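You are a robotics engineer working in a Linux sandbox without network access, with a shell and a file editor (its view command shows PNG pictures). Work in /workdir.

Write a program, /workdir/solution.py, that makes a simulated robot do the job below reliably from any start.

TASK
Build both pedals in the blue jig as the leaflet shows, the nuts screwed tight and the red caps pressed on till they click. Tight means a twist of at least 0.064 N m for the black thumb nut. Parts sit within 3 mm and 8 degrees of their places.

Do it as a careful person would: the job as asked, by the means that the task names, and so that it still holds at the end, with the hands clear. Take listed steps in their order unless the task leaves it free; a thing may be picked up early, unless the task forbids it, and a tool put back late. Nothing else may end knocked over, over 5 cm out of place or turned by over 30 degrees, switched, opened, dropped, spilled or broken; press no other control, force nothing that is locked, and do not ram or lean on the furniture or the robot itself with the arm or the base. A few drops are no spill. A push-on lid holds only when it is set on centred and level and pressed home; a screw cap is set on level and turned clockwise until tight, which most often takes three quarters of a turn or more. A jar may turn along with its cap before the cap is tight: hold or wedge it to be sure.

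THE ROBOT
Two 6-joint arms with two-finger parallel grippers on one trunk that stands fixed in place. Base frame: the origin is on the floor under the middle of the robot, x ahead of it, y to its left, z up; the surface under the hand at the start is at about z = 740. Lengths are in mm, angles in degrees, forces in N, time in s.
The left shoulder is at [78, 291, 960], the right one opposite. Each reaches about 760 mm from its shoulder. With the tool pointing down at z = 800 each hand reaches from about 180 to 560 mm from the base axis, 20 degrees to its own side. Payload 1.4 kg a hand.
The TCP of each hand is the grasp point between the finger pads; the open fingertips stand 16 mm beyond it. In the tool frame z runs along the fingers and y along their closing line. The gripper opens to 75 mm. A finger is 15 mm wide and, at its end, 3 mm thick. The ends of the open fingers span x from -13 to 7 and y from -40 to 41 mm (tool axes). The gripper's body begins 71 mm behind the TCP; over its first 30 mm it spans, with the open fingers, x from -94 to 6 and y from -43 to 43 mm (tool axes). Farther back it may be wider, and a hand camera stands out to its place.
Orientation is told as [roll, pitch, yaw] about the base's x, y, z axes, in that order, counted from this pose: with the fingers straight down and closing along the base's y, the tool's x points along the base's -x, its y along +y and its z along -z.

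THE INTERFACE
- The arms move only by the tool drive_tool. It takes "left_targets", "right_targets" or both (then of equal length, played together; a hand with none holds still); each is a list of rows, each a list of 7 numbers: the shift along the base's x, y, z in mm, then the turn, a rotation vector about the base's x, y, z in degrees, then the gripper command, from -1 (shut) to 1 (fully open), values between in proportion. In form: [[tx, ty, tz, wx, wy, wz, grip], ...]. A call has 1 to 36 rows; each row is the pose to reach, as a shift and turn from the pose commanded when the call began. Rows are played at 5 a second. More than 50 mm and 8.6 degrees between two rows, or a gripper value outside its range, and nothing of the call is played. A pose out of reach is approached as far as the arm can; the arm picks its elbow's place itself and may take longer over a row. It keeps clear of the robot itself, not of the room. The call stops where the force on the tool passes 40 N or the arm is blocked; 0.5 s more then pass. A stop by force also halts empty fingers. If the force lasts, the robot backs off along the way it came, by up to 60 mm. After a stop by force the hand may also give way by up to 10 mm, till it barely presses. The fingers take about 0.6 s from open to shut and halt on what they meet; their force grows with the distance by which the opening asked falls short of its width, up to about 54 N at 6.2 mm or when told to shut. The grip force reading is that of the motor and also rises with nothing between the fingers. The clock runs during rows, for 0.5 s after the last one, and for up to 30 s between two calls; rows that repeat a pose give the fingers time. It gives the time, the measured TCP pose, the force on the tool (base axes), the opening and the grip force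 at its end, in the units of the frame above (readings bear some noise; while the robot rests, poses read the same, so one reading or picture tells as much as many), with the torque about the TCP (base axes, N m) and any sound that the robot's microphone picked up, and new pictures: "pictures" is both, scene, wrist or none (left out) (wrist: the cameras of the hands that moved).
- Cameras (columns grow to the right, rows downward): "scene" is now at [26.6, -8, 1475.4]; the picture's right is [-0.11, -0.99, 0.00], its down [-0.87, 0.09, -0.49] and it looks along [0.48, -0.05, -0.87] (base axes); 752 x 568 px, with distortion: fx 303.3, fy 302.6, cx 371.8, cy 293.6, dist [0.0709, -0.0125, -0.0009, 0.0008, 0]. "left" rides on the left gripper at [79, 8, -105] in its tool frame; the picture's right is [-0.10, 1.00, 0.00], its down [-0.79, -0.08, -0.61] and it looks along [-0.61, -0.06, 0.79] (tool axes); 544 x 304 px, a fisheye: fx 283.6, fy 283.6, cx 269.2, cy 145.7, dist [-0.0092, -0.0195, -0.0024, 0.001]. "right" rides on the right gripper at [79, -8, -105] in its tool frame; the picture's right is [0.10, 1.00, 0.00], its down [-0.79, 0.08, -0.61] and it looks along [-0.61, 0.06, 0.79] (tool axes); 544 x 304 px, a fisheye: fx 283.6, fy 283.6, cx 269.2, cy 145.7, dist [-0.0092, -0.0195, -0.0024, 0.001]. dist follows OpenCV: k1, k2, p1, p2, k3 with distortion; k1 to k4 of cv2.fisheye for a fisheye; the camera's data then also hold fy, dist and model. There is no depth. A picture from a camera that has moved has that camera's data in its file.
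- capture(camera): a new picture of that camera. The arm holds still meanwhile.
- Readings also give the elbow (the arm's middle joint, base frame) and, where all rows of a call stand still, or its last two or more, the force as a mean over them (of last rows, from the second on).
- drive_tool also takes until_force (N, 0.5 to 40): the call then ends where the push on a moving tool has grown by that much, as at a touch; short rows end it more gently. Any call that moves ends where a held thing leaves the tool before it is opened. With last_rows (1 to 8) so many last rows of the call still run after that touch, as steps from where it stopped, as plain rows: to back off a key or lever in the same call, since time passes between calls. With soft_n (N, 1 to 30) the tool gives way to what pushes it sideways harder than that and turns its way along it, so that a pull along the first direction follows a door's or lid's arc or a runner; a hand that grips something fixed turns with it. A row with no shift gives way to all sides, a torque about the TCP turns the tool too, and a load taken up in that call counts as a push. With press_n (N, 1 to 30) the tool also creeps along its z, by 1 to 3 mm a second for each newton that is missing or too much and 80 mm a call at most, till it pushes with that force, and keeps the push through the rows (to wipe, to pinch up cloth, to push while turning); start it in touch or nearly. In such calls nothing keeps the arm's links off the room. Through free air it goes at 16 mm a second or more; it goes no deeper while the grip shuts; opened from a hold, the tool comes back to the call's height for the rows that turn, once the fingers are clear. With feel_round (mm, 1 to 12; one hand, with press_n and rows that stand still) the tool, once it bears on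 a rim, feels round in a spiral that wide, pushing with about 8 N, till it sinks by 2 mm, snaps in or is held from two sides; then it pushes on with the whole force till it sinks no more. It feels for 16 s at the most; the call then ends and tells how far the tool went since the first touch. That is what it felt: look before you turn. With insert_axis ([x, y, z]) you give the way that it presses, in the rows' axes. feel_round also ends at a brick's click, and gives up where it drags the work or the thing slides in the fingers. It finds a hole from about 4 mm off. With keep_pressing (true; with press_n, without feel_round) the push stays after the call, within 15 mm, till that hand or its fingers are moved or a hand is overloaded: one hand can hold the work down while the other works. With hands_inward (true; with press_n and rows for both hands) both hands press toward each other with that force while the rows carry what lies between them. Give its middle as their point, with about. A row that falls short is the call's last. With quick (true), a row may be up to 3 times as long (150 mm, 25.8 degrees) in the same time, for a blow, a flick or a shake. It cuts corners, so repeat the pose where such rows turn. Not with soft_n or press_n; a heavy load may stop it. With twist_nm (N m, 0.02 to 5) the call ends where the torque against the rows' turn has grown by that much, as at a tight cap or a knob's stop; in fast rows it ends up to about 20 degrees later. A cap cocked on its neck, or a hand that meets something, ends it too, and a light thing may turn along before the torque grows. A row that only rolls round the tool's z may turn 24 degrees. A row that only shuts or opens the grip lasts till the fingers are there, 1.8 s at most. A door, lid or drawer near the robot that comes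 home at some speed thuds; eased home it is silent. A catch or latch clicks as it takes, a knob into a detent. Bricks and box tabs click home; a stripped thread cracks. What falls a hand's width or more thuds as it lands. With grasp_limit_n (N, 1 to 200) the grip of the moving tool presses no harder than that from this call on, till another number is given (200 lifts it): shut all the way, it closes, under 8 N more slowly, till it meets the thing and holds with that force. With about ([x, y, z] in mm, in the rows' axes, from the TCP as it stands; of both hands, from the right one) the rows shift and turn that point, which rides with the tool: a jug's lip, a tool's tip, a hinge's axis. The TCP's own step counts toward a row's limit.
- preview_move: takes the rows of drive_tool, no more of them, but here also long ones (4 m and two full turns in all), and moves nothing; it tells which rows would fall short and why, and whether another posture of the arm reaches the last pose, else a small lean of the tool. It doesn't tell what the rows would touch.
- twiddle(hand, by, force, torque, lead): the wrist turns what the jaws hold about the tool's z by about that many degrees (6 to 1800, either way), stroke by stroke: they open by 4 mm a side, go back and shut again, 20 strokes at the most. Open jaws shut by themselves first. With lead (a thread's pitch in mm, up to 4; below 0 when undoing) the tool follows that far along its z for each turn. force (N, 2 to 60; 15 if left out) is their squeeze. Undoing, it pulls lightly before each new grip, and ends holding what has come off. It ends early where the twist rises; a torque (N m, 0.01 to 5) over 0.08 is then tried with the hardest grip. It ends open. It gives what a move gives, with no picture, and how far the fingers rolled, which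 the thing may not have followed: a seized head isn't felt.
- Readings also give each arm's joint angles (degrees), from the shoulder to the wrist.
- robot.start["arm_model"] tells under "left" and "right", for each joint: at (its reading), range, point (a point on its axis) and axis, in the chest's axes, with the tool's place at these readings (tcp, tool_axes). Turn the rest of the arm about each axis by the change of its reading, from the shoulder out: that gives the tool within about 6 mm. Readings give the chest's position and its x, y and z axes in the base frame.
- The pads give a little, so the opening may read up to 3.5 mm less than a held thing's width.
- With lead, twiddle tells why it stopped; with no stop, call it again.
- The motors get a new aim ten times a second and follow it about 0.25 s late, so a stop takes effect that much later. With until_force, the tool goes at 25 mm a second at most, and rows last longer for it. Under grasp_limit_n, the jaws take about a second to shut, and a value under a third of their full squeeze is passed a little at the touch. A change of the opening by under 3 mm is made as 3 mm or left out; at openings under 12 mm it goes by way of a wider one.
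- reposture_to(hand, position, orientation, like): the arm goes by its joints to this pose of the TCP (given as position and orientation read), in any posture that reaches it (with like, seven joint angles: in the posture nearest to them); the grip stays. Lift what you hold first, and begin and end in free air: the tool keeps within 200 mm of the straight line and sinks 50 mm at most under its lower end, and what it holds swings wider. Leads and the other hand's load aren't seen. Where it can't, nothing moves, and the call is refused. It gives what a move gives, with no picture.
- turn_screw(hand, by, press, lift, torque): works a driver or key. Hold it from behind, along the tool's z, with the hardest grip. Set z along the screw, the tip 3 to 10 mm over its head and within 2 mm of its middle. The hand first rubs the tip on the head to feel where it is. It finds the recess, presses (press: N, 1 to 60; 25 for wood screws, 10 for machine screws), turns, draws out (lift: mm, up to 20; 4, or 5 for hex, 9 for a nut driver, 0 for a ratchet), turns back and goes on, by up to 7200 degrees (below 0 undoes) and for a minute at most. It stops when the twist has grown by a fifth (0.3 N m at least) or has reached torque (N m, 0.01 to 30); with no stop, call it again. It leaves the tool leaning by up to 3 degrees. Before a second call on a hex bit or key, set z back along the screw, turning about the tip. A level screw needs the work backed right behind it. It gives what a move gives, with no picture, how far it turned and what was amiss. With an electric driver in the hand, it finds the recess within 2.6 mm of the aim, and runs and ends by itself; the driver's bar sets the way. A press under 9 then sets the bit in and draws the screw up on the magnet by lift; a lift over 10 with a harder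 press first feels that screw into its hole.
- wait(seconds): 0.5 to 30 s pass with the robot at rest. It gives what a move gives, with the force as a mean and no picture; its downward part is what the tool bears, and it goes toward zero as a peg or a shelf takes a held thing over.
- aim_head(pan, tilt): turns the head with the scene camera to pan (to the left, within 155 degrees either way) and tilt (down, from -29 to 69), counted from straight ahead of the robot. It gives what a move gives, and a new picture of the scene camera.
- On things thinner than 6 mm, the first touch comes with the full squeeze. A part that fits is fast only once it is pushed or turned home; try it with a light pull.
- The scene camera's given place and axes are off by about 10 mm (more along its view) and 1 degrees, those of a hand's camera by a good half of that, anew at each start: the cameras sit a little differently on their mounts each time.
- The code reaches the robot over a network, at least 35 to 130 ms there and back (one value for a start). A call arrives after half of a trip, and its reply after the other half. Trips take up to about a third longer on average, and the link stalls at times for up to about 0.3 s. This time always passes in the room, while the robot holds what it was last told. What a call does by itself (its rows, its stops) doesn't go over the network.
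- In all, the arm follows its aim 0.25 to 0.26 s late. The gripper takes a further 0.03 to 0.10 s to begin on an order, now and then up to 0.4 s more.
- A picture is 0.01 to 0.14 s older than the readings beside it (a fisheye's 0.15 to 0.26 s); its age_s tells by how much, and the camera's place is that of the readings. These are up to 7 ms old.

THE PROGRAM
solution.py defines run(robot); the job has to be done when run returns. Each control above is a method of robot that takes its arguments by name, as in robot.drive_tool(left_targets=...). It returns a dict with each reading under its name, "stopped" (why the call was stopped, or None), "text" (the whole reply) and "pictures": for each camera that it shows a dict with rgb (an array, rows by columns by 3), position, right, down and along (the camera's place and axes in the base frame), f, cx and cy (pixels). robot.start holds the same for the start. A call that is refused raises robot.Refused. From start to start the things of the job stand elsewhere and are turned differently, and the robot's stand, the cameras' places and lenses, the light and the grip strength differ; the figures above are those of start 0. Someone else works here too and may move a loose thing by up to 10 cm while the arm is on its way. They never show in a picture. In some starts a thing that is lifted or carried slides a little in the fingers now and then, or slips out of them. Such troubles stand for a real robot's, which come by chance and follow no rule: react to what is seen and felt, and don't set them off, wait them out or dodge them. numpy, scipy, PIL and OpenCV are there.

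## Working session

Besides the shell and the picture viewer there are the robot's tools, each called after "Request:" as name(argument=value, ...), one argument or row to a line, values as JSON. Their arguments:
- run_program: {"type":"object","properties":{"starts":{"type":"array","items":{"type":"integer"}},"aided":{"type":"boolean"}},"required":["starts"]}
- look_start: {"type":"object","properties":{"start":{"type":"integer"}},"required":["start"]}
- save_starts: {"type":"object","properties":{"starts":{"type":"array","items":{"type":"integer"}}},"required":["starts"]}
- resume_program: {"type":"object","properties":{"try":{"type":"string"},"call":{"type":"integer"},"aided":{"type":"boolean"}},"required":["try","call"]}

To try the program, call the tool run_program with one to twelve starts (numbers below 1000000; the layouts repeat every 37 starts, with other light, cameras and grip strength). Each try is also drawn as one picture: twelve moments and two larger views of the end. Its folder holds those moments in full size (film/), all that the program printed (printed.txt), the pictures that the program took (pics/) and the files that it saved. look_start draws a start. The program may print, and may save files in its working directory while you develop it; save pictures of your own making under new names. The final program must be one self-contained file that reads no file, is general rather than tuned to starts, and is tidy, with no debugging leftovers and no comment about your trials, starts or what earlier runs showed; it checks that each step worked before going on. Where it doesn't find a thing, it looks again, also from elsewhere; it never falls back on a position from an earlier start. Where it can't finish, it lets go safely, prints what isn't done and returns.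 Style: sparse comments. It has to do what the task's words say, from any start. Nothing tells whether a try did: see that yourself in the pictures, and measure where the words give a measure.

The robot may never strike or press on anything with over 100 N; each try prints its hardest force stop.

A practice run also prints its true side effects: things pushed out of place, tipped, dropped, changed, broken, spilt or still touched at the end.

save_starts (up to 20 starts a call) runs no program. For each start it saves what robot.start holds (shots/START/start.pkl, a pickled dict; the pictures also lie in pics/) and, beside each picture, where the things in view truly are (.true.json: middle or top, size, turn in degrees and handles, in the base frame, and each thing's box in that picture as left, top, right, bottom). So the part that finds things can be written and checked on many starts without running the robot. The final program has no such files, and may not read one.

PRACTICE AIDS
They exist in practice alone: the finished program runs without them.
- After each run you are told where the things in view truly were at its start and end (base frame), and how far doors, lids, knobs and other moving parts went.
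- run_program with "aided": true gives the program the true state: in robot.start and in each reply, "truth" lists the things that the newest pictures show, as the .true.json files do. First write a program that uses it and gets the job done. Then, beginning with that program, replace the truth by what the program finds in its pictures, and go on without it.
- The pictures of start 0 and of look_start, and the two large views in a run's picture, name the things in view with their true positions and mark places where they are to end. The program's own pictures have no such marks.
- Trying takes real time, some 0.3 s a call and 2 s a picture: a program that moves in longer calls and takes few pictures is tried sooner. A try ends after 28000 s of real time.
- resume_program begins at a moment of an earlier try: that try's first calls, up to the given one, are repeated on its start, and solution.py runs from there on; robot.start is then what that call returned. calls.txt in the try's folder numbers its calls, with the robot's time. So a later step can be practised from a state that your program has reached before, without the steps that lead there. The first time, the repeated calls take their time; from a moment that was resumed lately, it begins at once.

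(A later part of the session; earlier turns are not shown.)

```bash
cd /workdir; cat src/c_vision.py; cat dev/lib.py
```

```text
class Thing:
    """A rigid set of solids. With a hand, its pose is told in that hand's tool frame, else in the board's."""

    def __init__(self, kind, solids, pose=None, cov=None):
        self.kind, self.solids = kind, solids
        self.pose = pose or Pose()
        self.rest, self.cov = self.pose, cov
        self.hand = None
        self.trusted, self.shade = True, 1.0
        self.found, self.shown = 0.0, 0
        self.skin = np.vstack([solid.skin(3 if solid.radius < 100 else 12) for solid in solids])

    def put(self, pose, cov, hand=None):
        """Pictures may then move the thing from this pose as far as `cov` allows."""
        self.pose = self.rest = pose
        self.cov, self.hand = cov, hand


class Part(Thing):
    """A part of a pedal. While it is not trusted, its pose only tells where it was last."""

    def __init__(self, kind, place=None):
        super().__init__(kind, SHAPES[kind], None if place is None else Pose(place), spread((0.3, 0.3, 0.2), 0.6))
        self.trusted = self.traced = place is not None
        self.rise = 16 if kind in RINGS else 24  # lifted by this much, it is free
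        self.seat, self.misses, self.pushes, self.tried, self.shunned = None, 0, 0, [], []
        self.waiting = self.stuck = self.snapped = self.done = False


class View:
    """A picture with its lens. The camera sits at `mount` on a carrier (tool or head) that stands at `pose`."""

    def __init__(self, picture, pose, mount=None, cov=None, hand=None):
        self.rgb = picture['rgb']
        self.f = np.array([picture['f'], picture.get('fy', picture['f'])])
        self.c = np.array([picture['cx'], picture['cy']])
        self.dist = np.array(picture.get('dist', np.zeros(5)), float)
        self.fisheye = picture.get('model') == 'fisheye'
        self.pose, self.mount, self.cov, self.hand = pose, mount or Pose(), cov, hand
        self.image = self.rgb.astype(np.float32)
        self.light = (self.image / 255) ** GAMMA
        self.size = np.array(self.rgb.shape[1::-1])
        self.cast = np.zeros(3)
        self.riders = []
        self.slopes = {}

    @property
    def camera(self):
        return self.pose @ self.mount

    def pixels(self, q):
        d = self.dist
        if self.fisheye:
            r = np.hypot(q[..., 0], q[..., 1]) + 1e-9
            t = np.arctan2(r, q[..., 2])
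            s = np.minimum(t * t, 2.0)
            t = t * (1 + s * (d[0] + s * (d[1] + s * (d[2] + s * d[3]))))
            return q[..., :2] * (t / r)[..., None] * self.f + self.c
        m = q[..., :2] / np.maximum(q[..., 2:], 1e-3)
        return self.bend(m) * self.f + self.c

    def bend(self, m):
        k1, k2, p1, p2, k3 = self.dist
        x, y = m[..., 0], m[..., 1]
        s = np.minimum(x * x + y * y, 3.0)
        k = 1 + s * (k1 + s * (k2 + s * k3))
        return np.stack([x * k + 2 * p1 * x * y + p2 * (s + 2 * x * x),
                         y * k + 2 * p2 * x * y + p1 * (s + 2 * y * y)], -1)

    def project(self, points):
        return self.pixels(self.camera.local(np.asarray(points, float)))

    def rays(self, uv):
        m, d = (np.asarray(uv, float) - self.c) / self.f, self.dist
        if self.fisheye:
            t = seen = np.hypot(m[..., 0], m[..., 1]) + 1e-12
            for _ in range(8):
                s = np.minimum(t * t, 2.0)
                t = seen / (1 + s * (d[0] + s * (d[1] + s * (d[2] + s * d[3]))))
            q = np.concatenate([m * (np.sin(t) / seen)[..., None], np.cos(t)[..., None]], -1)
        else:
            flat = m
            for _ in range(8):
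                flat = flat + m - self.bend(flat)
            q = unit(np.concatenate([flat, np.ones_like(flat[..., :1])], -1))
        return q @ self.camera.R.T

    def at_height(self, uv, z):
        eye, rays = self.camera.p, self.rays(uv)
        return eye + rays * ((z - eye[2]) / np.minimum(rays[..., 2], -1e-3))[..., None]

    def inside(self, uv, margin=3):
        ok = ((uv > margin) & (uv < self.size - 1 - margin)).all(-1)
        return ok & (np.linalg.norm((uv - self.c) / self.f, axis=-1) < (0.97 if self.fisheye else 1.6))

    def place(self, thing):
        return self.pose @ thing.pose if thing.hand is not None and thing.hand is self.hand else where(thing)

    def gradients(self, blur):
        if blur not in self.slopes:
            soft = cv2.GaussianBlur(tint(self.image).astype(np.float32), (0, 0), blur)
            self.slopes[blur] = np.concatenate(np.gradient(soft, axis=(1, 0)), -1) * 2.5 * np.hypot(blur, 1)
        return self.slopes[blur]


def where(thing):
    return thing.pose if thing.hand is None else thing.hand.pose @ thing.pose


GAMMA = 2.2
OPPONENT = np.array([[0.3, 0.45, 0.25], [1.3, -1.3, 0], [0.65, 0.65, -1.3]])


def tint(rgb):
    """Brightness and two hues, on a log scale."""
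    return np.log(rgb + 12.0) @ OPPONENT.T


def sample(image, uv):
    uv = np.asarray(uv, np.float32)
    flat = uv.reshape(-1, 2)
    x, y = np.clip(flat, 0, np.array(image.shape[1::-1]) - 1.001).T
    i, j = y.astype(int), x.astype(int)
    a, b = (x - j)[:, None], (y - i)[:, None]
    image = image.reshape(image.shape[0], image.shape[1], -1)
    out = (image[i, j] * (1 - a) + image[i, j + 1] * a) * (1 - b) + (image[i + 1, j] * (1 - a) + image[i + 1, j + 1] * a) * b
    return out.reshape(uv.shape[:-1] + image.shape[2:])


def trace(view, things, rays):
    """Depth, expected colour, stuff and owner of what each ray meets first."""
    eye = view.camera.p
    depth, up = np.full(len(rays), np.inf), np.zeros(len(rays))
    stuff, owner = np.zeros(len(rays), int), np.full(len(rays), -1)
    for n, thing in enumerate(things):
        pose = view.place(thing)
        e = pose.local(eye)
        for solid in thing.solids:
            to = pose.R @ (solid.centre - e)
            far = to @ to - solid.radius ** 2
            i = np.flatnonzero(rays @ to > np.sqrt(far)) if far > 0 else np.arange(len(rays))
            if len(i):
                t, normal, s = solid.cast(e, rays[i] @ pose.R)
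                hit = t < depth[i]
                i = i[hit]
                depth[i], up[i], stuff[i], owner[i] = t[hit], normal[hit] @ pose.R[2], s[hit], n
    light, shade = np.clip(up, 0, 1)[:, None], np.array([thing.shade for thing in things] + [1.0])[owner, None]
    return depth, (COLOURS[stuff, 0] * light + COLOURS[stuff, 1] * (1 - light)) * shade, stuff, owner


class Edges:
    """The edges that a view should show: where, which way, and the colours expected on their two sides."""

    FIELDS = 'owner solid index step local points uv normal first second sure'.split()

    def __init__(self, view, things, only=None, spacing=4.0, faint=0.2):
        camera, parts = view.camera, []
        for n, thing in enumerate(things):
            if not thing.trusted if only is None else thing not in only:
                continue
            pose = view.place(thing)
            eye = pose.local(camera.p)
            ahead = camera.axis @ pose.R
            for k, solid in enumerate(thing.solids):
                to = solid.centre - eye
                if solid.seen and to @ ahead > 0.35 * np.linalg.norm(to) - 1.4 * solid.radius:
                    reach = max(np.linalg.norm(to), 0.9 * solid.radius)
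                    step = 1.5 ** np.round(np.log(spacing * reach / view.f[0]) / np.log(1.5))
                    step *= 2 if solid.radius > 100 else 1
                    local, tangents, ok = solid.outline(eye, step)
                    i = np.flatnonzero(ok)
                    parts.append((0 * i + n, 0 * i + k, i, 0 * i + step, local[i], pose @ local[i], tangents[i] @ pose.R.T))
        parts = parts or [(np.zeros(0, int),) * 4 + (np.zeros((0, 3)),) * 3]
        self.owner, self.solid, self.index, self.step, self.local, self.points, tangents = map(np.concatenate, zip(*parts))
        self.uv = view.project(self.points)
        along = view.project(self.points + 0.1 * tangents) - self.uv
        self.normal = unit(along)[:, ::-1] * (1, -1)
        reach = np.linalg.norm(self.points - camera.p, axis=1)
        self.keep(view.inside(self.uv) & (np.linalg.norm(along, axis=1) * reach > 0.015 * view.f[0]))
        reach = np.linalg.norm(self.points - camera.p, axis=1)
        offsets = np.array([-1.6, -0.25, 0.25, 1.6])[:, None, None]
        rays = view.rays(self.uv + offsets * self.normal).reshape(-1, 3)
        depth, colour, stuff, owner = (a.reshape((4, -1) + a.shape[1:]) for a in trace(view, things, rays))
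        colour = tint(colour)
        self.first, self.second = colour[0], colour[3]
        self.sure = ~np.isin(stuff[[0, 3]].T, (OTHER, MIRROR))
        slack = 1.0 + reach / view.f[0]
        visible = (depth[1:3].max(0) > reach - slack) & (depth[1:3].min(0) > reach - 4 * slack)
        visible &= (owner[1] == self.owner) | (owner[2] == self.owner)
        contrast = np.linalg.norm(colour[2] - colour[1], axis=1)
        clean = np.linalg.norm(colour[0] - colour[1], axis=1) + np.linalg.norm(colour[3] - colour[2], axis=1) < 0.6 * contrast
        self.keep(visible & clean & ((contrast > faint) | ~self.sure.all(1)) & self.sure.any(1))

    def keep(self, mask):
        for name in self.FIELDS:
            if hasattr(self, name):
                setattr(self, name, getattr(self, name)[mask])

    def find(self, view, reach):
        """Looks across each edge; gives how far off it shows (px) and how well it matches (0 to 1)."""
        s = np.arange(-reach - 2.5, reach + 2.6, 0.5)
        line = self.uv[:, None] + s[:, None] * self.normal[:, None]
        aside = self.normal[:, None, ::-1] * (0.9, -0.9)
        rgb = (sample(view.image, line) + sample(view.image, line + aside) + sample(view.image, line - aside)) / 3
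        colour = tint(rgb) - view.cast
        before, after = colour[:, :-8], colour[:, 8:]
        light = sum(sample(view.light, line + k * aside) for k in (-1, 0, 1)) / 3
        jump = after - before
        size = np.linalg.norm(jump, axis=2)
        expected = np.where(self.sure[:, 1:, None], self.second[:, None], after) - np.where(self.sure[:, :1, None], self.first[:, None], before)
        score = np.maximum(0, (unit(jump) * unit(expected)).sum(2)) ** 2 * size / (size + 0.3 * np.linalg.norm(expected, axis=2) + 0.06)
        for seen, wanted, sure in ((before, self.first, self.sure[:, :1]), (after, self.second, self.sure[:, 1:])):
            miss = (((seen - wanted[:, None]) / (0.9, 0.4, 0.4)) ** 2).sum(2) / (1 + 0.25 * (expected ** 2).sum(2))
            score = score * np.where(sure, 1 / (1 + 0.5 * miss), 0.8)
        way = (light[:, 8:] - light[:, :-8]) / (light[:, 8:] + light[:, :-8] + 0.004)
        whole = ((light[:, 8:] - light[:, :-8]) * way).sum(2)
        rise = light[:, 3:] - light[:, :-3]
        rise = (rise[:, 1:] + rise[:, :-1]) / 2
        left, middle, right = ((rise[:, k:k + size.shape[1]] * way).sum(2) for k in (1, 2, 3))
        peak = (middle >= left) & (middle > right) & (middle > 0.25 * whole)
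        s = s[4:-4]
        best = (score * peak * np.exp(-0.5 * (s / (0.9 * reach)) ** 2)).argmax(1)
        i = np.arange(len(best)), best
        fine = 0.25 * (left[i] - right[i]) / np.minimum(left[i] - 2 * middle[i] + right[i], -1e-6)
        return s[best] + np.clip(fine, -0.25, 0.25), (score * peak)[i]


def image_motion(view, edges, things, free):
    """How each edge point moves in the picture (2 x n) for small motions of the free views and things."""
    camera = view.camera
    q = camera.local(edges.points)
    slope = np.stack([view.pixels(q + 0.01 * d) - edges.uv for d in np.eye(3)], -1) * 100 @ camera.R.T
    J = np.zeros((len(q), 2, 6 * len(free)))
    riding = np.array([t.hand is not None and t.hand is view.hand for t in things])[edges.owner]
    for k, item in enumerate(free):
        if item is view:
            i, sign, origin, axes = ~riding, -1, view.pose.p, np.eye(3)
        elif item in things:
            i, sign, origin = edges.owner == things.index(item), 1, view.place(item).p
            axes = view.place(item).R @ item.pose.R.T
        else:
            continue
        arm = (edges.points[i] - origin)[:, None]
        J[i, :, 6 * k:6 * k + 6] = sign * np.concatenate([slope[i] @ axes, np.cross(arm, slope[i]) @ axes], -1)
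    return J


def search(view, things, item, only=None, bright=False, count=700):
    """Coarse placing of a view or a thing within its uncertainty, by trying many poses on a blurred picture."""
    edges = Edges(view, things, only, spacing=6, faint=0.35)
    if len(edges.uv) < 12:
        return
    rng = np.random.default_rng(1)
    edges.keep(rng.permutation(len(edges.uv))[:350])
    J = image_motion(view, edges, things, [item])
    known = edges.sure.all(1) | bright
    jump = edges.second - edges.first
    wanted = (edges.normal[:, :, None] * (unit(jump) / np.clip(0.6 * np.linalg.norm(jump, axis=1), 0.3, 0.8)[:, None])[:, None])
    wanted = (wanted.reshape(-1, 6) * known[:, None]).astype(np.float32)
    information = np.linalg.inv(item.cov)
    mean, cov = np.zeros(6), item.cov
    size = np.sqrt(np.einsum('nia,ab,nib->n', J, cov, J).mean())
    for blur in [b for b in (8, 8, 5, 5, 3, 3, 2, 1.5) if b < max(size, 2.1)]:
        tries = mean + rng.standard_normal((count, 6)) @ np.linalg.cholesky(cov).T
        uv = np.clip(edges.uv + (tries @ J.reshape(-1, 6).T).reshape(count, -1, 2) + 0.5, 0, view.size - 1).astype(int)
        match = np.einsum('tnc,nc->tn', view.gradients(blur)[uv[..., 1], uv[..., 0]], wanted)
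        score = np.clip(match, -0.3, 1).sum(1) / max(known.sum(), 20) - 0.002 * np.einsum('ta,ab,tb->t', tries, information, tries)
        elite = tries[np.argsort(-score)[:count // 20]]
        mean, cov = elite.mean(0), 1.3 * np.cov(elite.T) + 0.03 * cov
    item.pose = item.pose.moved(mean)


def fit(views, things, free, only=None, reaches=(6, 3, 2), start=None, noise=0.55):
    """Moves the free views and things till their edges lie on the pictures'. Gives each thing's share of edges found."""
    start = start or [item.pose for item in free]
    prior = np.zeros((6 * len(free),) * 2)
    for k, item in enumerate(free):
        prior[6 * k:6 * k + 6, 6 * k:6 * k + 6] = np.linalg.inv(item.cov)
    for reach in reaches:
        rows, misses, weights, owners = [], [], [], []
        for view in views:
            scene = things + view.riders
            edges = Edges(view, scene, only)
            miss, weight = edges.find(view, reach)
            rows.append(np.einsum('ni,nia->na', edges.normal, image_motion(view, edges, scene, free)))
            misses.append(miss)
            weights.append(np.clip((weight - 0.08) / 0.35, 0, 1))
            owners += [scene[n] for n in edges.owner]
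            view.edges, view.miss, view.weight = edges, miss, weights[-1]
        J, miss, weight = np.vstack(rows), np.concatenate(misses), np.concatenate(weights)
        offset = np.concatenate([item.pose.minus(first) for item, first in zip(free, start)] + [np.zeros(0)])
        x = np.zeros(len(offset))
        for scale in np.geomspace(reach, max(0.6, reach / 4), 6):
            w = weight / (1 + ((miss - J @ x) / scale) ** 2) ** 2 / noise ** 2
            information = prior + (J.T * w) @ J
            x = np.linalg.solve(information, J.T @ (w * miss) - prior @ offset)
        for k, item in enumerate(free):
            item.pose = item.pose.moved(x[6 * k:6 * k + 6])
    cov = np.linalg.inv(information)
    for k, item in enumerate(free):
        item.fitted = cov[6 * k:6 * k + 6, 6 * k:6 * k + 6]
    found = np.minimum(1, 2 * weight) * (np.abs(miss - J @ x) < 1.0)
    tally = {}
    for thing, f in zip(owners, found):
        tally.setdefault(thing, []).append(f)
    for thing in things + [r for view in views for r in view.riders]:
        thing.shown = len(tally.get(thing, ()))
        thing.found = float(np.mean(tally.get(thing, 0.0)))
    return float(found.mean()) if len(found) else 0.0


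def balance(view, things):
    """Finds the picture's colour cast from the wood of the board."""
    uv = np.stack(np.meshgrid(*(np.arange(8, n, 14.0) for n in view.size)), -1).reshape(-1, 2)
    _, colour, stuff, _ = trace(view, things + view.riders, view.rays(uv))
    wood = (stuff == WOOD) & view.inside(uv)
    if wood.sum() > 25:
        view.cast = np.median(tint(sample(view.image, uv[wood])) - tint(colour[wood]), 0)
    return wood.sum() > 25
import sys,pickle,glob,json,os,time
for _f in sorted(glob.glob('/workdir/src/[a-y]_*.py')): exec(compile(open(_f).read(),_f,'exec'))
from PIL import Image
np.set_printoptions(precision=2,suppress=True,linewidth=200)
def say(*a): pass
def note(*a): pass
def stamp(*a): return ''
class Fake:
    class Refused(Exception): pass
    def __init__(s,n): s.start=pickle.load(open(f'/workdir/shots/{n}/start.pkl','rb'))
def draw(v,sc=2,crop=None,dots=True):
    im=cv2.resize(v.rgb,None,fx=sc,fy=sc,interpolation=cv2.INTER_CUBIC)
    if dots:
      for u,n,m,w in zip(v.edges.uv,v.edges.normal,v.miss,v.weight):
        c=(0,255,0) if w>.3 and abs(m)<1 else (255,0,255) if w>.3 else (255,0,0)
        cv2.circle(im,tuple(np.round(((u+.5)*sc-.5)*8).astype(int)),9,c,-1,cv2.LINE_AA,3)
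    if v.fisheye: im=im[::-1,::-1]
    if crop: im=im[int(crop[1]*sc):int(crop[3]*sc),int(crop[0]*sc):int(crop[2]*sc)]
    return np.ascontiguousarray(im)
def sheet(ims,cols,f='/workdir/pics/a.png'):
    w=max(i.shape[1] for i in ims);h=max(i.shape[0] for i in ims)
    M=Image.new('RGB',(w*min(cols,len(ims)),h*((len(ims)+cols-1)//cols)))
    for k,i in enumerate(ims): M.paste(Image.fromarray(np.ascontiguousarray(i)),(k%cols*w,k//cols*h))
    M.save(f)
def hd(R): return round(np.degrees(np.arctan2(-R[0,1],R[1,1]))),round(np.degrees(np.arctan2(-R[2,0],-R[2,2])))
def f1(v): return '['+' '.join('%.1f'%a for a in np.ravel(v))+']'
def f6(e): return f1(e[:3])+f1(np.degrees(e[3:]))
class FH:
    pass
def rundir(n): return sorted(glob.glob('/workdir/runs/%03d_*'%n))[0] if isinstance(n,int) else '/workdir/runs/'+n
def load(run,n):
    """-> view, things (board first), record"""
    r=pickle.load(open(rundir(run)+'/look_%03d.pkl'%n,'rb'))
    f,c,d,fe=r['lens']; h=FH(); h.pose=Pose(*r['pose'])
    rgb=r['rgb'] if 'rgb' in r else cv2.imdecode(r['png'],1)
    v=View(dict(rgb=rgb,f=f[0],fy=f[1],cx=c[0],cy=c[1],dist=d,model='fisheye' if fe else ''),h.pose,Pose(*r['mount']),r['cov'],h)
    fg=Thing('fingers',finger_solids(r['gap'])); fg.hand=h; fg.trusted=False; v.riders=[fg]
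    T=[Thing('board',board_solids())]
    for k,p,R,inh,tr,free,cov,p0,R0 in r['parts']:
        t=Thing(k,SHAPES[k],Pose(p,R),cov); t.hand=h if inh else None; t.trusted=tr; t.free=free; t.before=Pose(p0,R0) if free else None; T.append(t)
    T[0].free=False
    return v,T,r
def zoom(v,pt,half=45,sc=5,dots=True):
    u=v.project(pt); x,y=(v.size-1-u) if v.fisheye else u
    x=np.clip(x,half,v.size[0]-half); y=np.clip(y,half,v.size[1]-half)
    return draw(v,sc,(int(x-half),int(y-half),int(x+half),int(y+half)),dots)
def replies(run):
    out=[]
    with open(rundir(run)+'/replies.pkl','rb') as f:
        while 1:
            try: out.append(pickle.load(f))
            except EOFError: return out
def origin(n):
    lb=[t['centre'] for c in ('scene','left','right') for t in json.load(open(f'/workdir/shots/{n%37}/pics/000_{c}.true.json'))['things'] if t['name']=='large pedal bearing']
    O=np.mean(np.unique(lb,axis=0),0); O[2]=752; return O
def true_bodies(n):
    th={tuple(t['centre']):t for c in ('scene','left','right') for t in json.load(open(f'/workdir/shots/{n%37}/pics/000_{c}.true.json'))['things'] if t['name']=='pedal body'}
    return [(np.array(k)-origin(n),t['yaw'],t['tilt']) for k,t in th.items()]
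def state(run,n):
    import io
    class R: n=0; time=0; Refused=Fake.Refused
    r=R()
    class U(pickle.Unpickler):
        def persistent_load(s,p): return r if p[0]=='robot' else Fake.Refused if p[0]=='refused' else globals()[p[1]] if p[0]=='class' else SHAPES[p[1]]
    return U(open(rundir(run)+'/state_%03d.pkl'%n,'rb')).load()[2]
```

```bash
cd /workdir; cat src/h_work.py src/f_cell.py
```

```text
SQUEEZE = {'seal': 14, 'cap': 22, 'body': 42}
GRIP_FORCE = 30
GIVE = {'seal': 7}  # how far a part squashes between the fingertips
HOPS = [(0, 0, 0), (0.7, 0, 0), (-0.7, 0, 0), (0, 0.6, 3), (0, -0.6, -3), (1.4, 0, 0), (-1.4, 0, 0), (0.7, 0.6, -5), (-0.7, -0.6, 5),
        (2.2, 0, 0), (-2.2, 0, 0)]  # away from the shoulder, across, turn
SPOTS = [(50, 0)] + [(x, s * y) for x, y in ((55, 70), (55, 125), (45, 190), (45, 250), (150, 168), (175, 265)) for s in (1, -1)]


def ground_axes(hand):
    """Level directions away from the shoulder and across."""
    away = unit((hand.pose.p - hand.cell.base.local(hand.arm.points[0])) * (1, 1, 0))
    return np.array([away, np.cross(Z, away)])


def follow(cell, view, part):
    """Where the held part no longer shows as expected, finds how it has slid in the fingers."""
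    pose, rest, cov, shown, pads = part.pose, part.rest, part.cov, max(part.shown, 10), Z * 7
    best, slid = part.found + 0.13, None
    part.cov = hinged(pads - pose.p, (3, 0.3, 3), (1.5, 8, 3))
    for slide, degrees in itertools.product((0, 4, -4, 8, 13), (0, 10, -10)):
        part.pose = pose.turned(turn(Y, degrees), pads).shifted(-view.pose.R[2] * slide)
        fit([view], cell.scene(), [part], only=[part], reaches=(8, 5, 3, 2))
        score = part.found * min(1, part.shown / shown)
        if score > max(best, 0.55):
            best, slid = score, part.pose
    if slid: say('    SLID', f6(slid.minus(pose)), '%.2f' % best) #DEV
    part.pose, part.rest, part.cov = slid or pose, slid or rest, cov


def watch(cell, hand, *free, learn=True):
    """A look that also keeps track of what the hand holds."""
    view = cell.look(hand, *free, learn=learn)
    if learn and hand.load is not None and hand.load.found < 0.75:
        follow(cell, view, hand.load)
    return view


def line_up(cell, hand, goal, free, tolerance, tries=4):
    """Looks and corrects till the tool stands at goal(). Only the way across is trimmed finely: the arm does not hold the others."""
    for k in range(tries):
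        watch(cell, hand, *free)
        miss = hand.pose.minus(goal())
        away, across = ground_axes(hand) @ miss[:3]
        say('    miss %.1f %.1f %.1f' % (away, across, miss[2]), f1(np.degrees(miss[3:])), st(hand)) #DEV
        near = abs(across) < tolerance and abs(away) < tolerance + 1.2 and abs(miss[2]) < 2.6
        if near and np.degrees(np.linalg.norm(miss[3:5])) < 1.5 and abs(np.degrees(miss[5])) < 3 or k == tries - 1:
            break
        if not hand.reaches(goal(), 0) or hand.drive([goal()], pace=1.2 if np.linalg.norm(miss[:3]) < 5 else 4, trim=0.25)['stopped']:
            raise Trouble('the %s hand cannot line up' % hand.side)


def pick(cell, part, leg):
    hand, grip = leg.hand, leg.grip
    held = part.pose.inv() @ leg.source @ grip.pose
    say('pick', part.kind, f1(part.pose.p), show(leg), stamp(cell)) #DEV

    def goal():
        return (part.pose @ held).shifted(Z * (2.5 if grip.shallow else -0.7))

    cell.travel(hand, goal().shifted(leg.approach), grip.opening)
    cell.look(hand, part)
    if part.shown > 10 and part.found < 0.22:
        part.trusted = False
        raise Trouble('the %s is not where it was' % part.kind)
    hand.drive([goal().shifted(leg.approach * share) for share in (0.85, 0)], pace=7, dwell=2)
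    line_up(cell, hand, goal, [part], 1.0, 3)
    if np.linalg.norm(hand.pose.p - goal().p) < 5:
        if grip.shallow:
            hand.drive([goal().shifted(-Z * 5)], pace=1.5, dwell=2, trim=0.25, loose=True)
            say('  floor', f6(hand.pose.minus(part.pose @ held)), st(hand)) #DEV
        hand.drive([hand.pose], 0, dwell=6, loose=True, grasp_limit_n=SQUEEZE.get(part.kind, GRIP_FORCE))
        say('  shut', st(hand)) #DEV
    if not -GIVE.get(part.kind, 4) < hand.gap - grip.width < 1.5:
        part.trusted = False
        hand.drive([], grip.opening, dwell=3)
        hand.drive([hand.pose.shifted(leg.approach)], pace=7)
        raise Trouble('the fingers did not get the %s' % part.kind)
    pose = hand.pose.inv() @ part.pose @ held @ grip.pose.inv()
    pose = pose.shifted(-Y * (pose @ grip.point)[1])
    part.put(pose, hinged(pose.R @ grip.point, (0.6, 0.3, 0.6), (1, 2, 1.5)), hand)
    part.solids, part.waiting = SHADED.get(part.kind, part.solids), False
    hand.load, hand.width = part, hand.gap
    hand.drive([hand.pose.shifted(Z * part.rise)], pace=7, loose=True)
    watch(cell, hand, part)
    part.rest = part.pose


def tool_for(part, target, like):
    """The tool's pose that brings the held part to the target; a round part keeps the hand as near to `like` as it can."""
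    if part.kind in SYMMETRY:
        return target @ part.pose.inv()
    R = swing(like.R @ part.pose.axis, target.axis) @ like.R
    return Pose(target.p - R @ part.pose.p, R)


def spots_for(part, room, rests, waiting=False):
    """Free places on the board. A part that is to wait there must not stand in front of the jig."""
    shape, points, stops = Silhouette(part.kind, [], []), room.points[room.points[:, 2] > 1], []
    for place, (cost, rest) in itertools.product(SPOTS, enumerate(rests)):
        ready = part.kind not in STRAYS or rest[2, 2] > 0.9 and (not waiting or part.kind == 'cap' or place[0] > 100)
        cost += 10 * sum(np.linalg.norm(place - other[:2]) < 70 for other in part.shunned)
        for yaw in range(0, SYMMETRY.get(part.kind, 1) if abs(rest[2, 2]) > 0.9 else 360, 30):
            pose = shape.resting(place, turn(Z, yaw) @ rest, 0)
            near = pose.local(points)
            near = near[np.linalg.norm(near - shape.middle, axis=1) < shape.radius + 12]
            if not len(near) or min(solid.distance(near).min() for solid in part.solids) > 9:
                stops.append(Stop(pose, 10, range(7 if part.kind in RINGS else 1), cost, ready))
    return stops


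def set_down(cell, part, leg):
    hand, like = leg.hand, leg.target @ leg.grip.pose
    say('set down', part.kind, f1(leg.target.p), f1(leg.target.axis), stamp(cell)) #DEV

    def tool(height):
        return tool_for(part, leg.target.shifted(Z * height), like)

    cell.travel(hand, tool(leg.drop + 18))
    line_up(cell, hand, lambda: tool(leg.drop + 12), [part], 2.5, 2)
    hand.drive([tool(leg.drop - 2.5)], pace=2.5, dwell=2, loose=True)
    say('  down', f6(where(part).minus(leg.target)), st(hand)) #DEV
    hand.release()
    part.trusted = False
    hand.drive([hand.pose.shifted(leg.retreat)], pace=7, loose=True)
    hunt(cell, part)
    part.waiting = leg.stop.ready and np.linalg.norm(part.pose.p - leg.target.p) < 15


def put_away(cell, hand):
    """Stands what the hand holds on a free spot."""
    part, tool = hand.load, hand.load.pose.inv()
    grip, room = Grip(tool @ (0.3, 0, 6), tool.R, hand.width + 1, 6, 0), Room(cell.obstacles())
    for rests in (RESTS[part.kind][:1], RESTS[part.kind]):
        for leg in Router([hand], [grip], part, room, Stop(where(part), None), spots_for(part, room, rests)).legs():
            return set_down(cell, part, leg)
    raise Trouble('there is no place for the %s' % part.kind)


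def route(cell, part, others, later=None):
    """The carries that take a part to its seat. With the room as it will be `later`, the last one begins where the part can wait."""
    room, best = Room(others), []
    ready = part.waiting if later else part.kind not in STRAYS or part.pose.axis[2] > 0.9
    start, goal = Stop(part.pose, part.rise, ready=ready), part.seat.stop(later)
    for most, rests in enumerate([(), RESTS[part.kind][:1], RESTS[part.kind]], 1):
        if ready or rests:
            spots = spots_for(part, room, rests, bool(later))
            legs = Router(cell.hands, grips_of(part.kind), part, room, start, [goal], spots).legs(most)
            best = min(best, legs, key=cost_of)
            if cost_of(best) < 8 * most:
                break
    return best


def cost_of(legs):
    return legs[0].cost if legs else np.inf


def blocker(cell, part, legs, later, busy):
    """A loose part that has to be moved before this one, if any."""
    seated = Thing(part.kind, part.solids, part.seat.home)

    def distance(other):
        return min(np.linalg.norm((other.pose.p - end.pose.p)[:2]) for end in (part, seated))

    loose = [other for other in cell.parts if other.kind in STRAYS and not other.done and not (legs and other.stuck)]
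    near = sorted((other for other in loose if other not in busy and distance(other) < 230), key=distance)
    for other in near:
        if apart(other, seated) < 3 or part.kind not in STRAYS and apart(other, part) < 3:
            return other
    if cost_of(legs) > 7 * len(legs):
        for other in near:
            if cost_of(route(cell, part, cell.obstacles(part, other), later)) < cost_of(legs) - 4:
                return other
    if near and not legs and route(cell, part, cell.obstacles(part, *near), later):
        return near[0]


def bring(cell, part, later=None, busy=()):
    """Clears the way and sets the part down as often as needed till one carry takes it to its seat; gives that carry."""
    busy = [*busy, part]
    for _ in range(6):
        legs = route(cell, part, cell.obstacles(part), later)
        say('route', part.kind, ' > '.join(map(show, legs)), '%.1f' % cost_of(legs), 'to wait' * bool(later), stamp(cell)) #DEV
        if later and len(legs) == 1:
            return legs[0]
        other = blocker(cell, part, legs, later, busy)
        if other:
            say('in the way', other.kind, f1(other.pose.p)) #DEV
            other.waiting = False
            other.shunned.append(other.pose.p)
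            bring(cell, other, later=Room(outlook(cell, other)), busy=busy)
        elif len(legs) == 1:
            return legs[0]
        elif legs:
            with noted(part, legs[0]):
                pick(cell, part, legs[0])
                set_down(cell, part, legs[0])
        else:
            break
    part.trusted, part.stuck = False, True
    raise Trouble('there is no way to carry the %s' % part.kind)


@contextlib.contextmanager
def noted(part, leg):
    """Notes the hand and grip of a carry that fails, so that the next plan prefers others."""
    try:
        yield
    except Trouble:
        part.tried.append((leg.hand, leg.grip))
        raise


def outlook(cell, part):
    """The obstacles as they will stand when the part's turn comes."""
    step = list(STEPS).index
    built = [other for other in cell.parts if other is not part and step(other.kind) <= step(part.kind)]
    return cell.obstacles(part, *built) + [Thing(other.kind, other.solids, other.seat.home) for other in built]


class Cell:
    """The workplace as the robot knows it."""

    def __init__(self, robot):
        self.robot, self.mishaps = robot, (Trouble, robot.Refused, ValueError)
        self.base = Pose((350, 0, TABLE_HEIGHT + THICKNESS))
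        self.hands = [Hand(self, side) for side in ('left', 'right')]
        self.board = Thing('board', board_solids())
        self.bench, self.shelf = Thing('bench', bench_solids()), Thing('shelf', [box((-150, 146), (-480, 480), (800, 841), FINGER, False)])
        shoulders = [Turned([(0, 840), (72, 840), (72, 1100), (0, 1100)], FINGER, hand.arm.points[0]) for hand in self.hands]
        self.trunk = Thing('trunk', [box((-150, 167), (-500, 500), (779, 862), FINGER)] + shoulders)
        self.parts = [Part(kind, place) for kind, place in HOMES] + [Part(kind) for kind in STRAYS for _ in range(2)]
        self.adrift = True
        self.settle(self.base)
        for hand in self.hands:
            hand.calibrate(robot.start['pictures'][hand.side])

    def settle(self, base):
        self.base = base
        self.shelf.pose = self.trunk.pose = base.inv()

    def scene(self):
        return [self.board] + [part for part in self.parts if part.trusted]

    def obstacles(self, *but):
        """What stands about; a part that is not found yet could be anywhere."""
        hazes = {min(part.skin[:, 2].max() + 10, 90) for part in self.parts if not part.trusted}
        standing = [thing for thing in self.scene() if thing not in but and thing.hand is None]
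        return [self.bench, self.trunk] + standing + [Thing('haze', [box(*AREA.T, (0, top), OTHER)]) for top in sorted(hazes)[-1:]]

    def park(self, hand):
        if not hand.parked:
            side = np.sign(hand.arm.points[0, 1])
            place = 270, side * min(390, 480 + side * self.base.p[1]), TABLE_HEIGHT + 260
            self.move(hand, hand.frame.inv() @ Pose(place, attitude(10 * side, 5)), FULL_GAP)
            hand.parked = True

    def travel(self, hand, goal, gap=None):
        self.park(next(other for other in self.hands if other is not hand))
        self.move(hand, goal, gap)

    def move(self, hand, goal, gap=None):
        """Takes a hand through free air to a pose; the fingers go to `gap` on the way."""
        bulk = hand.shape(hand.opening if hand.load is None else max(hand.gap, 0))
        if hand.load is not None:
            bulk, gap = bulk.carrying(hand.load, hand.load.pose), None
        elif gap is not None:
            bulk = Bulk(bulk.blocks + hand.shape(gap).blocks) if abs(gap - hand.opening) > 1 else bulk
        room = Room(self.obstacles())
        if gap is not None and room.clearance(hand.pose, bulk) < 2:
            self.move(hand, goal)
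            reply = hand.drive([goal], gap, dwell=3)
        else:
            reply = hand.drive(free_path(hand, goal, room, bulk), gap, pace=30)
        if not reply['stopped'] and 4.5 < np.linalg.norm(hand.lag) < 40:
            reply = hand.drive([goal], trim=0.7)
        if reply['stopped'] or np.linalg.norm(hand.pose.p - goal.p) > 15:
            raise Trouble('the %s hand did not get through: %s' % (hand.side, reply['stopped']))

    def look(self, hand, *free, learn=True):
        """Takes a picture, and corrects from it the hand's pose and those of the given things."""
        view, scene = hand.view(), self.scene()
        items = [view, *free]
        expected, poses, cov = view.pose, [item.pose for item in items], view.cov
        start, results = [expected] + [thing.rest for thing in free], []

        def match(reaches):
            share = fit([view], scene, items, reaches=reaches, start=start)
            return self.board.found if self.board.shown > 40 else share + 0.1

        for widen in (0, 1):
            view.cov = cov + widen * spread(8, 1.5) + (not learn) * spread(1, 0.3)
            restore(items, poses)
            if np.sqrt(np.trace(view.cov[:3, :3])) > 3.5:
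                search(view, scene + view.riders, view, only=[thing for thing in scene if thing.hand is None])
            balance(view, scene)
            quality = match((6, 3, 2))
            results.append((quality - 0.1 * widen, [item.pose for item in items]))
            if quality > 0.65:
                break
        if widen and results[0][0] > results[1][0]:
            view.cov, widen = cov, 0
            restore(items, results[0][1])
            quality = match((2,))
        note('look', hand, view, expected, quality, free, poses[1:]) #DEV
        view.good = quality > 0.48 and len(view.miss) > 25
        if not view.good:
            restore(items, poses)
            if self.board.shown > 150 and quality < 0.3:
                self.adrift = True
                raise Trouble('the board is not where it was')
        elif learn:
            hand.P[19:22, 19:22] += widen * 25 * np.eye(3)
            hand.learn(view.pose, view.fitted + spread(0.2, 0.06) / 2)
            for part in scene[1:]:
                if part.shown > 25 and part.hand is None and not part.done:
                    part.misses = part.misses + 1 if part.found < 0.1 else 0
                    if part.misses: say('    missing?', part.kind, f1(part.pose.p), part.shown, '%.2f' % part.found, part.misses) #DEV
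        return view


def restore(items, poses):
    for item, pose in zip(items, poses):
        item.pose = pose
```

```bash
cd /workdir; cat src/i_steps.py src/z_run.py
```

```text
STEPS = {  # the leaflet's order: height of the foot, heights to let go at, edges on the way down (height, how true the aim must be)
    'spindle': (4, [0], [(16, 0.5), (11, 0), (4.7, 0)]),
    'seal': (24, range(0, 50, 4), [(100, 0.8)]),
    'large bearing': (28, range(0, 50, 4), [(96, 0.8)]),
    'body': (28, [0], [(96, 0.8), (89, 0), (10, 0.5), (7, 0)]),
    'small bearing': (102, range(14), [(22, 0.35), (13, 0)]),
    'bush': (108, range(14), [(16, 0.35), (7, 0)]),
    'nut': (115.6, [3], [(8.4, 0.35)]),
    'cap': (104, [3], [(23, 0.8), (7, 0.5)]),
    'reflector': (42, range(0, 22, 2), [(52, 0.3)])}
TOES = {'seal': 14, 'large bearing': 14, 'small bearing': 9, 'bush': 8.5, 'cap': 9}  # the fingers' gap when their tips press
DIMMED = ('seal', 'bush', 'cap', 'reflector')  # these look much darker in the hand's shadow
TIGHT = 0.13  # N m, with a margin over what is asked


class Seat:
    """Where a part belongs. The pedal tells which of its parts are in place, by kind."""

    def __init__(self, kind, y, pedal):
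        height, self.drops, self.edges = STEPS[kind]
        self.kind, self.home, self.pedal = kind, Pose((JIG_X, y, height)), pedal

    @property
    def guides(self):
        return [self.pedal[kind] for kind in ('body', 'spindle') if kind in self.pedal][:1]

    def lean(self):
        """How the pedal stands off its ideal place."""
        return next((guide.pose @ guide.seat.home.inv() for guide in self.guides), Pose())

    def stop(self, room):
        return Stop(self.home, self.edges[0][0] + 5, self.drops, room=room, drop_cost=0.2 if self.kind == 'seal' else 0.04)

    def offset(self, part):
        return (self.lean() @ self.home).local(where(part) @ part.skin.mean(0)) - part.skin.mean(0)

    def holds(self, part):
        x, y, z = self.offset(part)
        down = part.snapped if self.kind == 'cap' else z < (7 if self.kind == 'nut' else 1.8)
        return part.trusted and part.hand is None and np.hypot(x, y) < 2 and down

    def caught(self, part):
        """Whether the part is on the pedal, but has yet to be pushed home."""
        x, y, z = self.offset(part)
        on = part.trusted and part.hand is None and np.hypot(x, y) < 2.5 and z < self.edges[-1 if self.kind == 'cap' else 0][0] - 1.5
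        return on and self.kind in TOES and not self.holds(part)

    def find(self, cell, part, view):
        """Looks for the part in this seat, or caught above it."""
        best, pose, last, top = 0.35 + 0.03 * min(len(part.tried), 4), None, part.pose, self.edges[0][0]
        heights = np.arange(5.5 if self.kind == 'nut' else 0, top + 3, 2.5)
        part.trusted = True
        for height, part.shade in itertools.product(heights, (0.45, 1) if self.kind in DIMMED else (1,)):
            part.put((self.lean() @ self.home).shifted(Z * height), spread((0.4, 0.4, 1.5), 2))
            fit([view], cell.scene(), [part], only=[part], reaches=(4, 2, 2))
            score = part.found * min(1, part.shown / 8)
            if score > best and self.offset(part)[2] > -1.8:
                best, pose = score, part.pose
                if score > 0.45 and self.holds(part):
                    break
        part.put(pose or last, spread(0.5, 1.5))
        part.trusted, part.shade, part.misses, part.rise = pose is not None, 1.0, 0, top + 8 - self.offset(part)[2]
        say('  in seat', part.kind, f1(self.offset(part)), '%.2f' % best, part.shown, part.trusted) #DEV
        return part.trusted

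    def take(self, part):
        part.put(self.home, hinged(Z * (10 - self.home.p[2]), (0.25, 0.25, 0.1), (0.35, 0.35, 1)))
        part.done, self.pedal[self.kind] = True, part


def held_at(part, leg, height, hop=(0, 0, 0)):
    """The tool's pose that holds the part so high above its seat."""
    target = (part.seat.lean() @ leg.target).shifted(Z * height + np.array(hop[:2]) @ ground_axes(leg.hand))
    return tool_for(part, Pose(target.p, turn(Z, hop[2]) @ target.R), leg.target @ leg.grip.pose)


def work_in(hand, part, level):
    """By turns taps and rocks the held part on the edge that it stands on, till it has sunk to this level."""
    start, foot = hand.pose, where(part).p
    for k in range(6):
        if part.seat.offset(part)[2] < level:
            break
        if k % 2:
            poses = [start.turned(turn(turn(Z, 45 * i) @ X, 1.8 + k / 4), foot).shifted(-Z * 5) for i in range(12)]
        else:
            poses = [start.shifted(turn(Z, 55 * i) @ X * (0.8 + i / 8) - Z * depth) for i in range(3 * k, 3 * k + 6) for depth in (-1, 5.5)]
        hand.drive(poses + [start.shifted(-Z * 4.5)], dwell=0, loose=True)
        say('  work in', k, '%.1f' % part.seat.offset(part)[2], st(hand)) #DEV


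def lower(cell, part, leg, end):
    """Lowers the held part toward its seat; where it lands on an edge it is lifted and aimed anew."""
    hand, seat, hops = leg.hand, part.seat, iter(HOPS)
    cell.travel(hand, held_at(part, leg, seat.edges[0][0] + 16))
    for edge, tolerance in [(edge, tolerance) for edge, tolerance in seat.edges if edge > end]:
        hop, inner = (0, 0, 0), not tolerance
        while True:
            if tolerance:
                if seat.offset(part)[2] > edge + 25:
                    hand.drive([held_at(part, leg, edge + 12)], pace=8, dwell=0, loose=True)
                hand.drive([held_at(part, leg, edge + 5.5, hop)], pace=3)
                line_up(cell, hand, lambda: held_at(part, leg, edge + 5.5, hop), [part, *seat.guides], tolerance)
            hand.drive([held_at(part, leg, max(edge - 6, end - 1.5), hop)], pace=2, dwell=2, loose=True)
            if inner:
                work_in(hand, part, max(edge - 3.2, end - 0.2))
            height = seat.offset(part)[2]
            if edge < end + 2:
                break
            if height > edge - 3.2:
                view = watch(cell, hand, part, learn=False)
                height = seat.offset(part)[2] + view.pose.p[2] - hand.pose.p[2]
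            say('  edge %.0f at %.1f' % (edge, height), f1(ground_axes(hand) @ seat.offset(part)), st(hand)) #DEV
            if height < edge - 1.2:
                break
            hop, tolerance = next(hops, None), 0.35
            hand.drive([hand.pose.shifted(Z * (9 if hop else seat.edges[0][0] + 12 - height))], pace=5, dwell=0, loose=True)
            if hop is None:
                raise Trouble('the %s does not go on' % part.kind)
    if seat.offset(part)[2] > end:
        room, bulk = Room(cell.obstacles()), hand.shape(leg.grip.opening)
        end = next((drop for drop in seat.drops if drop >= end and room.clearance(held_at(part, leg, drop), bulk) > 0.5), end)
        hand.drive([held_at(part, leg, end - 1.5)], pace=8 if edge - end > 20 else 2, dwell=2, loose=True)
    say('  lowered', f1(seat.offset(part)), st(hand)) #DEV


def pusher(cell, part, rise):
    """A hand, and its pose in the pedal's frame when the fingertips have pushed the part home."""
    top, room, options = part.seat.home @ (Z * part.skin[:, 2].max()), Room(cell.obstacles(part)), []
    for hand, heading, tilt in itertools.product(cell.hands, range(-135, 136, 15), range(-15, 46, 5)):
        R = attitude(heading, tilt)
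        pose = Pose(top - R @ (0.3 + np.clip(tilt, -6, 6), 0, 14), R)
        cost = hand.reach(pose.p + np.outer((-10, rise), Z), np.array([R, R]))[1].mean() + ((tilt - 5) / 25) ** 2
        options.append((cost + hand.parked + np.linalg.norm(pose.minus(hand.pose)[3:]) / 2, hand, pose))
    for cost, hand, pose in sorted(options, key=lambda option: option[0]):
        bulk = hand.shape(TOES[part.kind] + 8)
        if np.isfinite(cost) and all(room.clearance(pose.shifted(Z * z), bulk) > 2 for z in np.arange(3, rise, 10)):
            return hand, pose
    raise Trouble('no hand can push the %s home' % part.kind)


def push_home(cell, part):
    """Bears on the part with the fingertips, harder and harder: on a ring till it is down, on a cap till it snaps."""
    seat, gap, cap = part.seat, TOES[part.kind], part.kind == 'cap'
    height, rise = seat.offset(part)[2], max(18, 136 - seat.home.p[2] - part.skin[:, 2].max())
    hand, pose = pusher(cell, part, rise)
    say('push', part.kind, hand.side, hd(pose.R), 'h %.1f' % height, stamp(cell)) #DEV

    def above(height):
        return (seat.lean() @ pose).shifted(Z * height)

    cell.travel(hand, above(rise), gap + 8)
    hand.drive([above(height + 6)], pace=8)
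    line_up(cell, hand, lambda: above(height + 6), seat.guides, 0.8, 2)
    hand.drive([above(height + 3)] * 5 + [above(height)], gap, pace=1.5, loose=True)
    rest, drift, hand.sounds = above(0), np.zeros(6), ''
    for force in range(6, 36, 4) if cap else (6, 10, 14, 18):
        aim = hand.pressing(above(np.clip(hand.pose.p[2] - rest.p[2], 0, height)), force).moved(-drift)
        around = [aim.shifted(turn(Z, a) @ X * force / 4) for a in range(0, 360, 45) if force > 6 and not cap]
        hand.drive([aim, *around, aim], pace=3, loose=True)
        drift += 0.7 * hand.pose.minus(rest) * (1, 1, 0, 1, 1, 0)
        say('  press', force, f6(hand.pose.minus(rest)), st(hand), hand.sounds) #DEV
        part.snapped = cap and ('snap' in hand.sounds or 'click' in hand.sounds)
        if part.snapped or hand.pose.p[2] < rest.p[2] + (-7 if cap else 0.5):
            break
    hand.drive([hand.pose, above(height + 4)], pace=5, dwell=0, loose=True)
    hand.drive([], 2 * part.skin[:, 0].max() + 2 * SPARE, dwell=1)
    seat.find(cell, part, cell.look(hand))
    hand.drive([above(rise)], pace=10, loose=True)


def widest_sweep(cell, nut, options):
    """Of these hands and grips, the one that turns the nut farthest in a stroke, and its headings, clockwise."""
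    room, sweeps = Room(cell.obstacles(nut)), []
    headings = np.arange(176, -180, -4)
    for hand, grip in options:
        poses = [Pose(nut.seat.home.p, turn(Z, heading)) @ grip.pose for heading in headings]
        cost = hand.reach(np.array([pose.p for pose in poses]), np.array([pose.R for pose in poses]))[1]
        clear = [c < 1.4 and hand.reaches(pose.shifted(Z * 26)) and room.clearance(pose, hand.shape(grip.opening)) > 2
                 for pose, c in zip(poses, cost)]
        for free, run in itertools.groupby(range(len(poses)), clear.__getitem__):
            run = headings[list(run)][:56]
            if free and len(run) > 4:
                sweeps.append((len(run) - 3 * awkwardness(poses[0].R[None])[0] - 2 * hand.parked, hand, grip, run[::2]))
    return max(sweeps, key=lambda sweep: sweep[0], default=(0, None, None, []))[1:]


def start_thread(cell, nut, leg):
    """Sets the held nut on the spindle and gives it its first turn."""
    headings = widest_sweep(cell, nut, [(leg.hand, leg.grip)])[2][1:]
    say('  first stroke', headings[:1], headings[-1:]) #DEV
    if len(headings):
        leg.target = Pose(leg.target.p, turn(Z, headings[0]))
    lower(cell, nut, leg, leg.drop)
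    if len(headings):
        first, centre = held_at(nut, leg, 4), nut.seat.lean() @ nut.seat.home.p
        leg.hand.drive([first.turned(turn(Z, heading - headings[0]), centre) for heading in headings], twist_nm=0.1)


def tighten(cell, nut):
    """Turns the nut in strokes, the hand circling it, till the twist has twice stopped the hand with the nut down."""
    seat, grips = nut.seat, [grip for grip in grips_of('nut') if not grip.cost]
    hand, grip, headings = widest_sweep(cell, nut, itertools.product(cell.hands, grips))
    if hand is None:
        raise Trouble('no hand can turn the nut')
    say('tighten', hand.side, hd(grip.pose.R), headings[0], headings[-1], stamp(cell)) #DEV
    height, firm = seat.offset(nut)[2], 0

    def circle(headings, sink=0.0):
        centre = seat.lean() @ seat.home.p + Z * (height - sink)
        return [Pose(centre, turn(Z, heading)) @ grip.pose for heading in headings]

    cell.travel(hand, circle(headings[:1], -24)[0], grip.opening)
    cell.look(hand, *seat.guides)
    hand.drive(circle(headings[:1]), pace=7)
    for _ in range(3200 // (headings[0] - headings[-1]) + 4):
        nut.put((seat.lean() @ seat.home).shifted(Z * height), spread((0.3, 0.3, 0.6), 1))
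        cell.look(hand, nut, *seat.guides)
        height = max(seat.offset(nut)[2], -0.5)
        hand.drive(circle(headings[:1]), 0, dwell=4, grasp_limit_n=45 if firm else GRIP_FORCE)
        gripped = abs(hand.gap - grip.width) < 2.5
        reply = hand.drive(circle(headings[1:], 1.2 if height > 5 else 0.5), twist_nm=TIGHT if firm else 0.09) if gripped else {}
        stopped = 'torque' in (reply.get('stopped') or '')
        passed = headings[headings > (hand.pose @ grip.pose.inv()).yaw - 4]
        say('  stroke h %.1f firm %d stopped %d after %d' % (height, firm, stopped, 8 * len(passed)), st(hand), f1(100 * np.array(reply.get(hand.side + '_moment', 0)))) #DEV
        hand.drive([], grip.opening, dwell=1)
        tight = gripped and height < 2 and (firm and stopped and len(passed) < 7 or firm > 3)
        if tight or not gripped:
            break
        firm = firm + 1 if stopped or height < 0.2 else 0
        height -= 8 * len(passed) / 360 * (not stopped)
        hand.drive(circle(passed[::-1]))
    hand.drive([hand.pose.shifted(Z * 24)], pace=8)
    if not tight:
        nut.trusted = False
        raise Trouble('the nut does not get tight')


def fit_in(cell, part, leg):
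    hand, seat = leg.hand, part.seat
    if part.kind == 'nut':
        start_thread(cell, part, leg)
    else:
        lower(cell, part, leg, leg.drop)
    hand.release()
    part.put(seat.lean() @ seat.home, spread(0.5, 1.5))
    if part.kind == 'reflector':
        body = seat.pedal['body']
        side = body.pose.local(seat.home.p)[1]
        body.solids = [solid for solid in body.solids if solid.seen or solid.centre[1] * side < 0]
    seat.find(cell, part, cell.look(hand))
    clear = max(leg.retreat[2], seat.edges[0][0] + 14 - leg.drop if part.kind in RINGS else 0)
    hand.drive([hand.pose.shifted(np.r_[leg.retreat[:2], clear])], pace=10, loose=True)


def relocate(cell, part, view=None):
    """Finds a part again; if it was last at its seat, there first."""
    seat, views = part.seat, []
    if seat and np.hypot(*seat.offset(part)[:2]) < 30:
        part.trusted = False
        for height in (5, seat.edges[0][0], 5):
            views.append(glance(cell, seat.home.p + Z * height, views))
            if seat.find(cell, part, views[-1]):
                return
    hunt(cell, part, view)


def recover(cell):
    """Frees the hands, and finds again whatever is not where it was thought to be."""
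    view = survey(cell) if cell.adrift else None
    for hand in cell.hands:
        if hand.load is not None:
            put_away(cell, hand)
    for part in cell.parts:
        if not part.trusted or part.misses > 1:
            relocate(cell, part, view)


def survey(cell):
    """Finds the board, shows it to both hands, and gives the head's view of it."""
    base, view = overview(cell)
    cell.settle(base)
    cell.adrift = False
    say('base', f1(base.p), '%.1f' % base.yaw) #DEV
    for hand, side in zip(cell.hands, (1, -1)):
        hand.P[19:25, 19:25] += np.diag(hand.SPREADS[19:25] ** 2) * (np.trace(hand.P[19:22, 19:22]) < 200)
        glance(cell, np.array([75, 60 * side, 0.0]), hands=[hand])
    return view


def allot(cell):
    """Gives each part a seat, the leftmost part of a kind the leftmost seat."""
    if cell.parts[0].seat: return #DEV
    pedals = {y: {} for y in (-SOCKET_Y, SOCKET_Y)}
    for kind in STEPS:
        offsets = (-CHANNEL_Y, CHANNEL_Y) if kind == 'reflector' else (0,)
        parts = sorted((part for part in cell.parts if part.kind == kind), key=lambda part: (part.pose @ part.skin.mean(0))[1])
        for part, (y, offset) in zip(parts, itertools.product(pedals, offsets)):
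            part.seat = Seat(kind, y + offset, pedals[y])


def fetch_early(cell, part):
    """Moves a part to where it can wait, if the growing pedals would make it hard to get at."""
    later = outlook(cell, part)
    cost = cost_of(route(cell, part, later))
    say('later', part.kind, f1(part.pose.p), '%.1f' % cost, stamp(cell)) #DEV
    if cost > 9 and (np.isinf(cost) or cost_of(route(cell, part, cell.obstacles(part), later=Room(later))) < cost - 2):
        bring(cell, part, later=Room(later))


def install(cell, part):
    if not part.seat.holds(part) and (part.pushes > 1 or not part.seat.caught(part)):
        part.pushes = 0
        leg = bring(cell, part)
        with noted(part, leg):
            pick(cell, part, leg)
            fit_in(cell, part, leg)
    if not part.trusted:
        relocate(cell, part)
    if part.seat.caught(part):
        part.pushes += 1
        push_home(cell, part)
    if not part.trusted:
        relocate(cell, part)
    if not part.seat.holds(part):
        raise Trouble('the %s did not reach its seat' % part.kind)
    if part.kind == 'nut':
        tighten(cell, part)
    part.seat.take(part)


def persist(cell, step, *arguments, tries=6):
    for k in range(tries):
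        try:
            recover(cell)
            return step(cell, *arguments)
        except cell.mishaps as trouble:
            if not isinstance(trouble, Trouble): import traceback; say(traceback.format_exc()) #DEV
            print('Trying again:' if k < tries - 1 else 'Giving up:', trouble)
            say('TROUBLE', trouble, stamp(cell)) #DEV
    raise Trouble('a step failed %d times' % tries)


def build(cell):
    persist(cell, allot)
    checkpoint(cell) #DEV
    for part in cell.parts:
        if part.kind in STRAYS:
            if any(other.done for other in cell.parts): break #DEV
            with contextlib.suppress(Trouble):
                persist(cell, fetch_early, part, tries=3)
    for k, kind in enumerate(STEPS):
        parts = [part for part in cell.parts if part.kind == kind]
        for part in sorted(parts, key=lambda part: part.seat.home.p[1], reverse=k % 2 == 1):
            if part.done: continue #DEV
            persist(cell, install, part)
            checkpoint(cell) #DEV


def withdraw(cell):
    """Sets down whatever is still held, and takes the hands out of the way."""
    for hand in cell.hands:
        with contextlib.suppress(*cell.mishaps):
            if hand.load is not None:
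                put_away(cell, hand)
        with contextlib.suppress(*cell.mishaps):
            if hand.load is not None:
                hand.drive([hand.pose.shifted(-Z * (hand.pose.p[2] + THICKNESS))], pace=5, until_force=6)
                hand.release()
                hand.drive([hand.pose.shifted(Z * 60)], pace=8)
    for hand in cell.hands:
        with contextlib.suppress(*cell.mishaps):
            cell.park(hand)


def run(robot):
    robot = Counted(robot) #DEV
    cell = Cell(robot)
    if STATE: cell = resume(robot._r) #DEV
    try:
        build(cell)
    except Trouble as trouble:
        print('Stopped:', trouble)
    finally:
        withdraw(cell)
    missing = [part.kind for part in cell.parts if not part.done]
    print('Not fitted: ' + ', '.join(missing) if missing else 'Both pedals are built.')
    say('END', missing, stamp(cell)) #DEV
```

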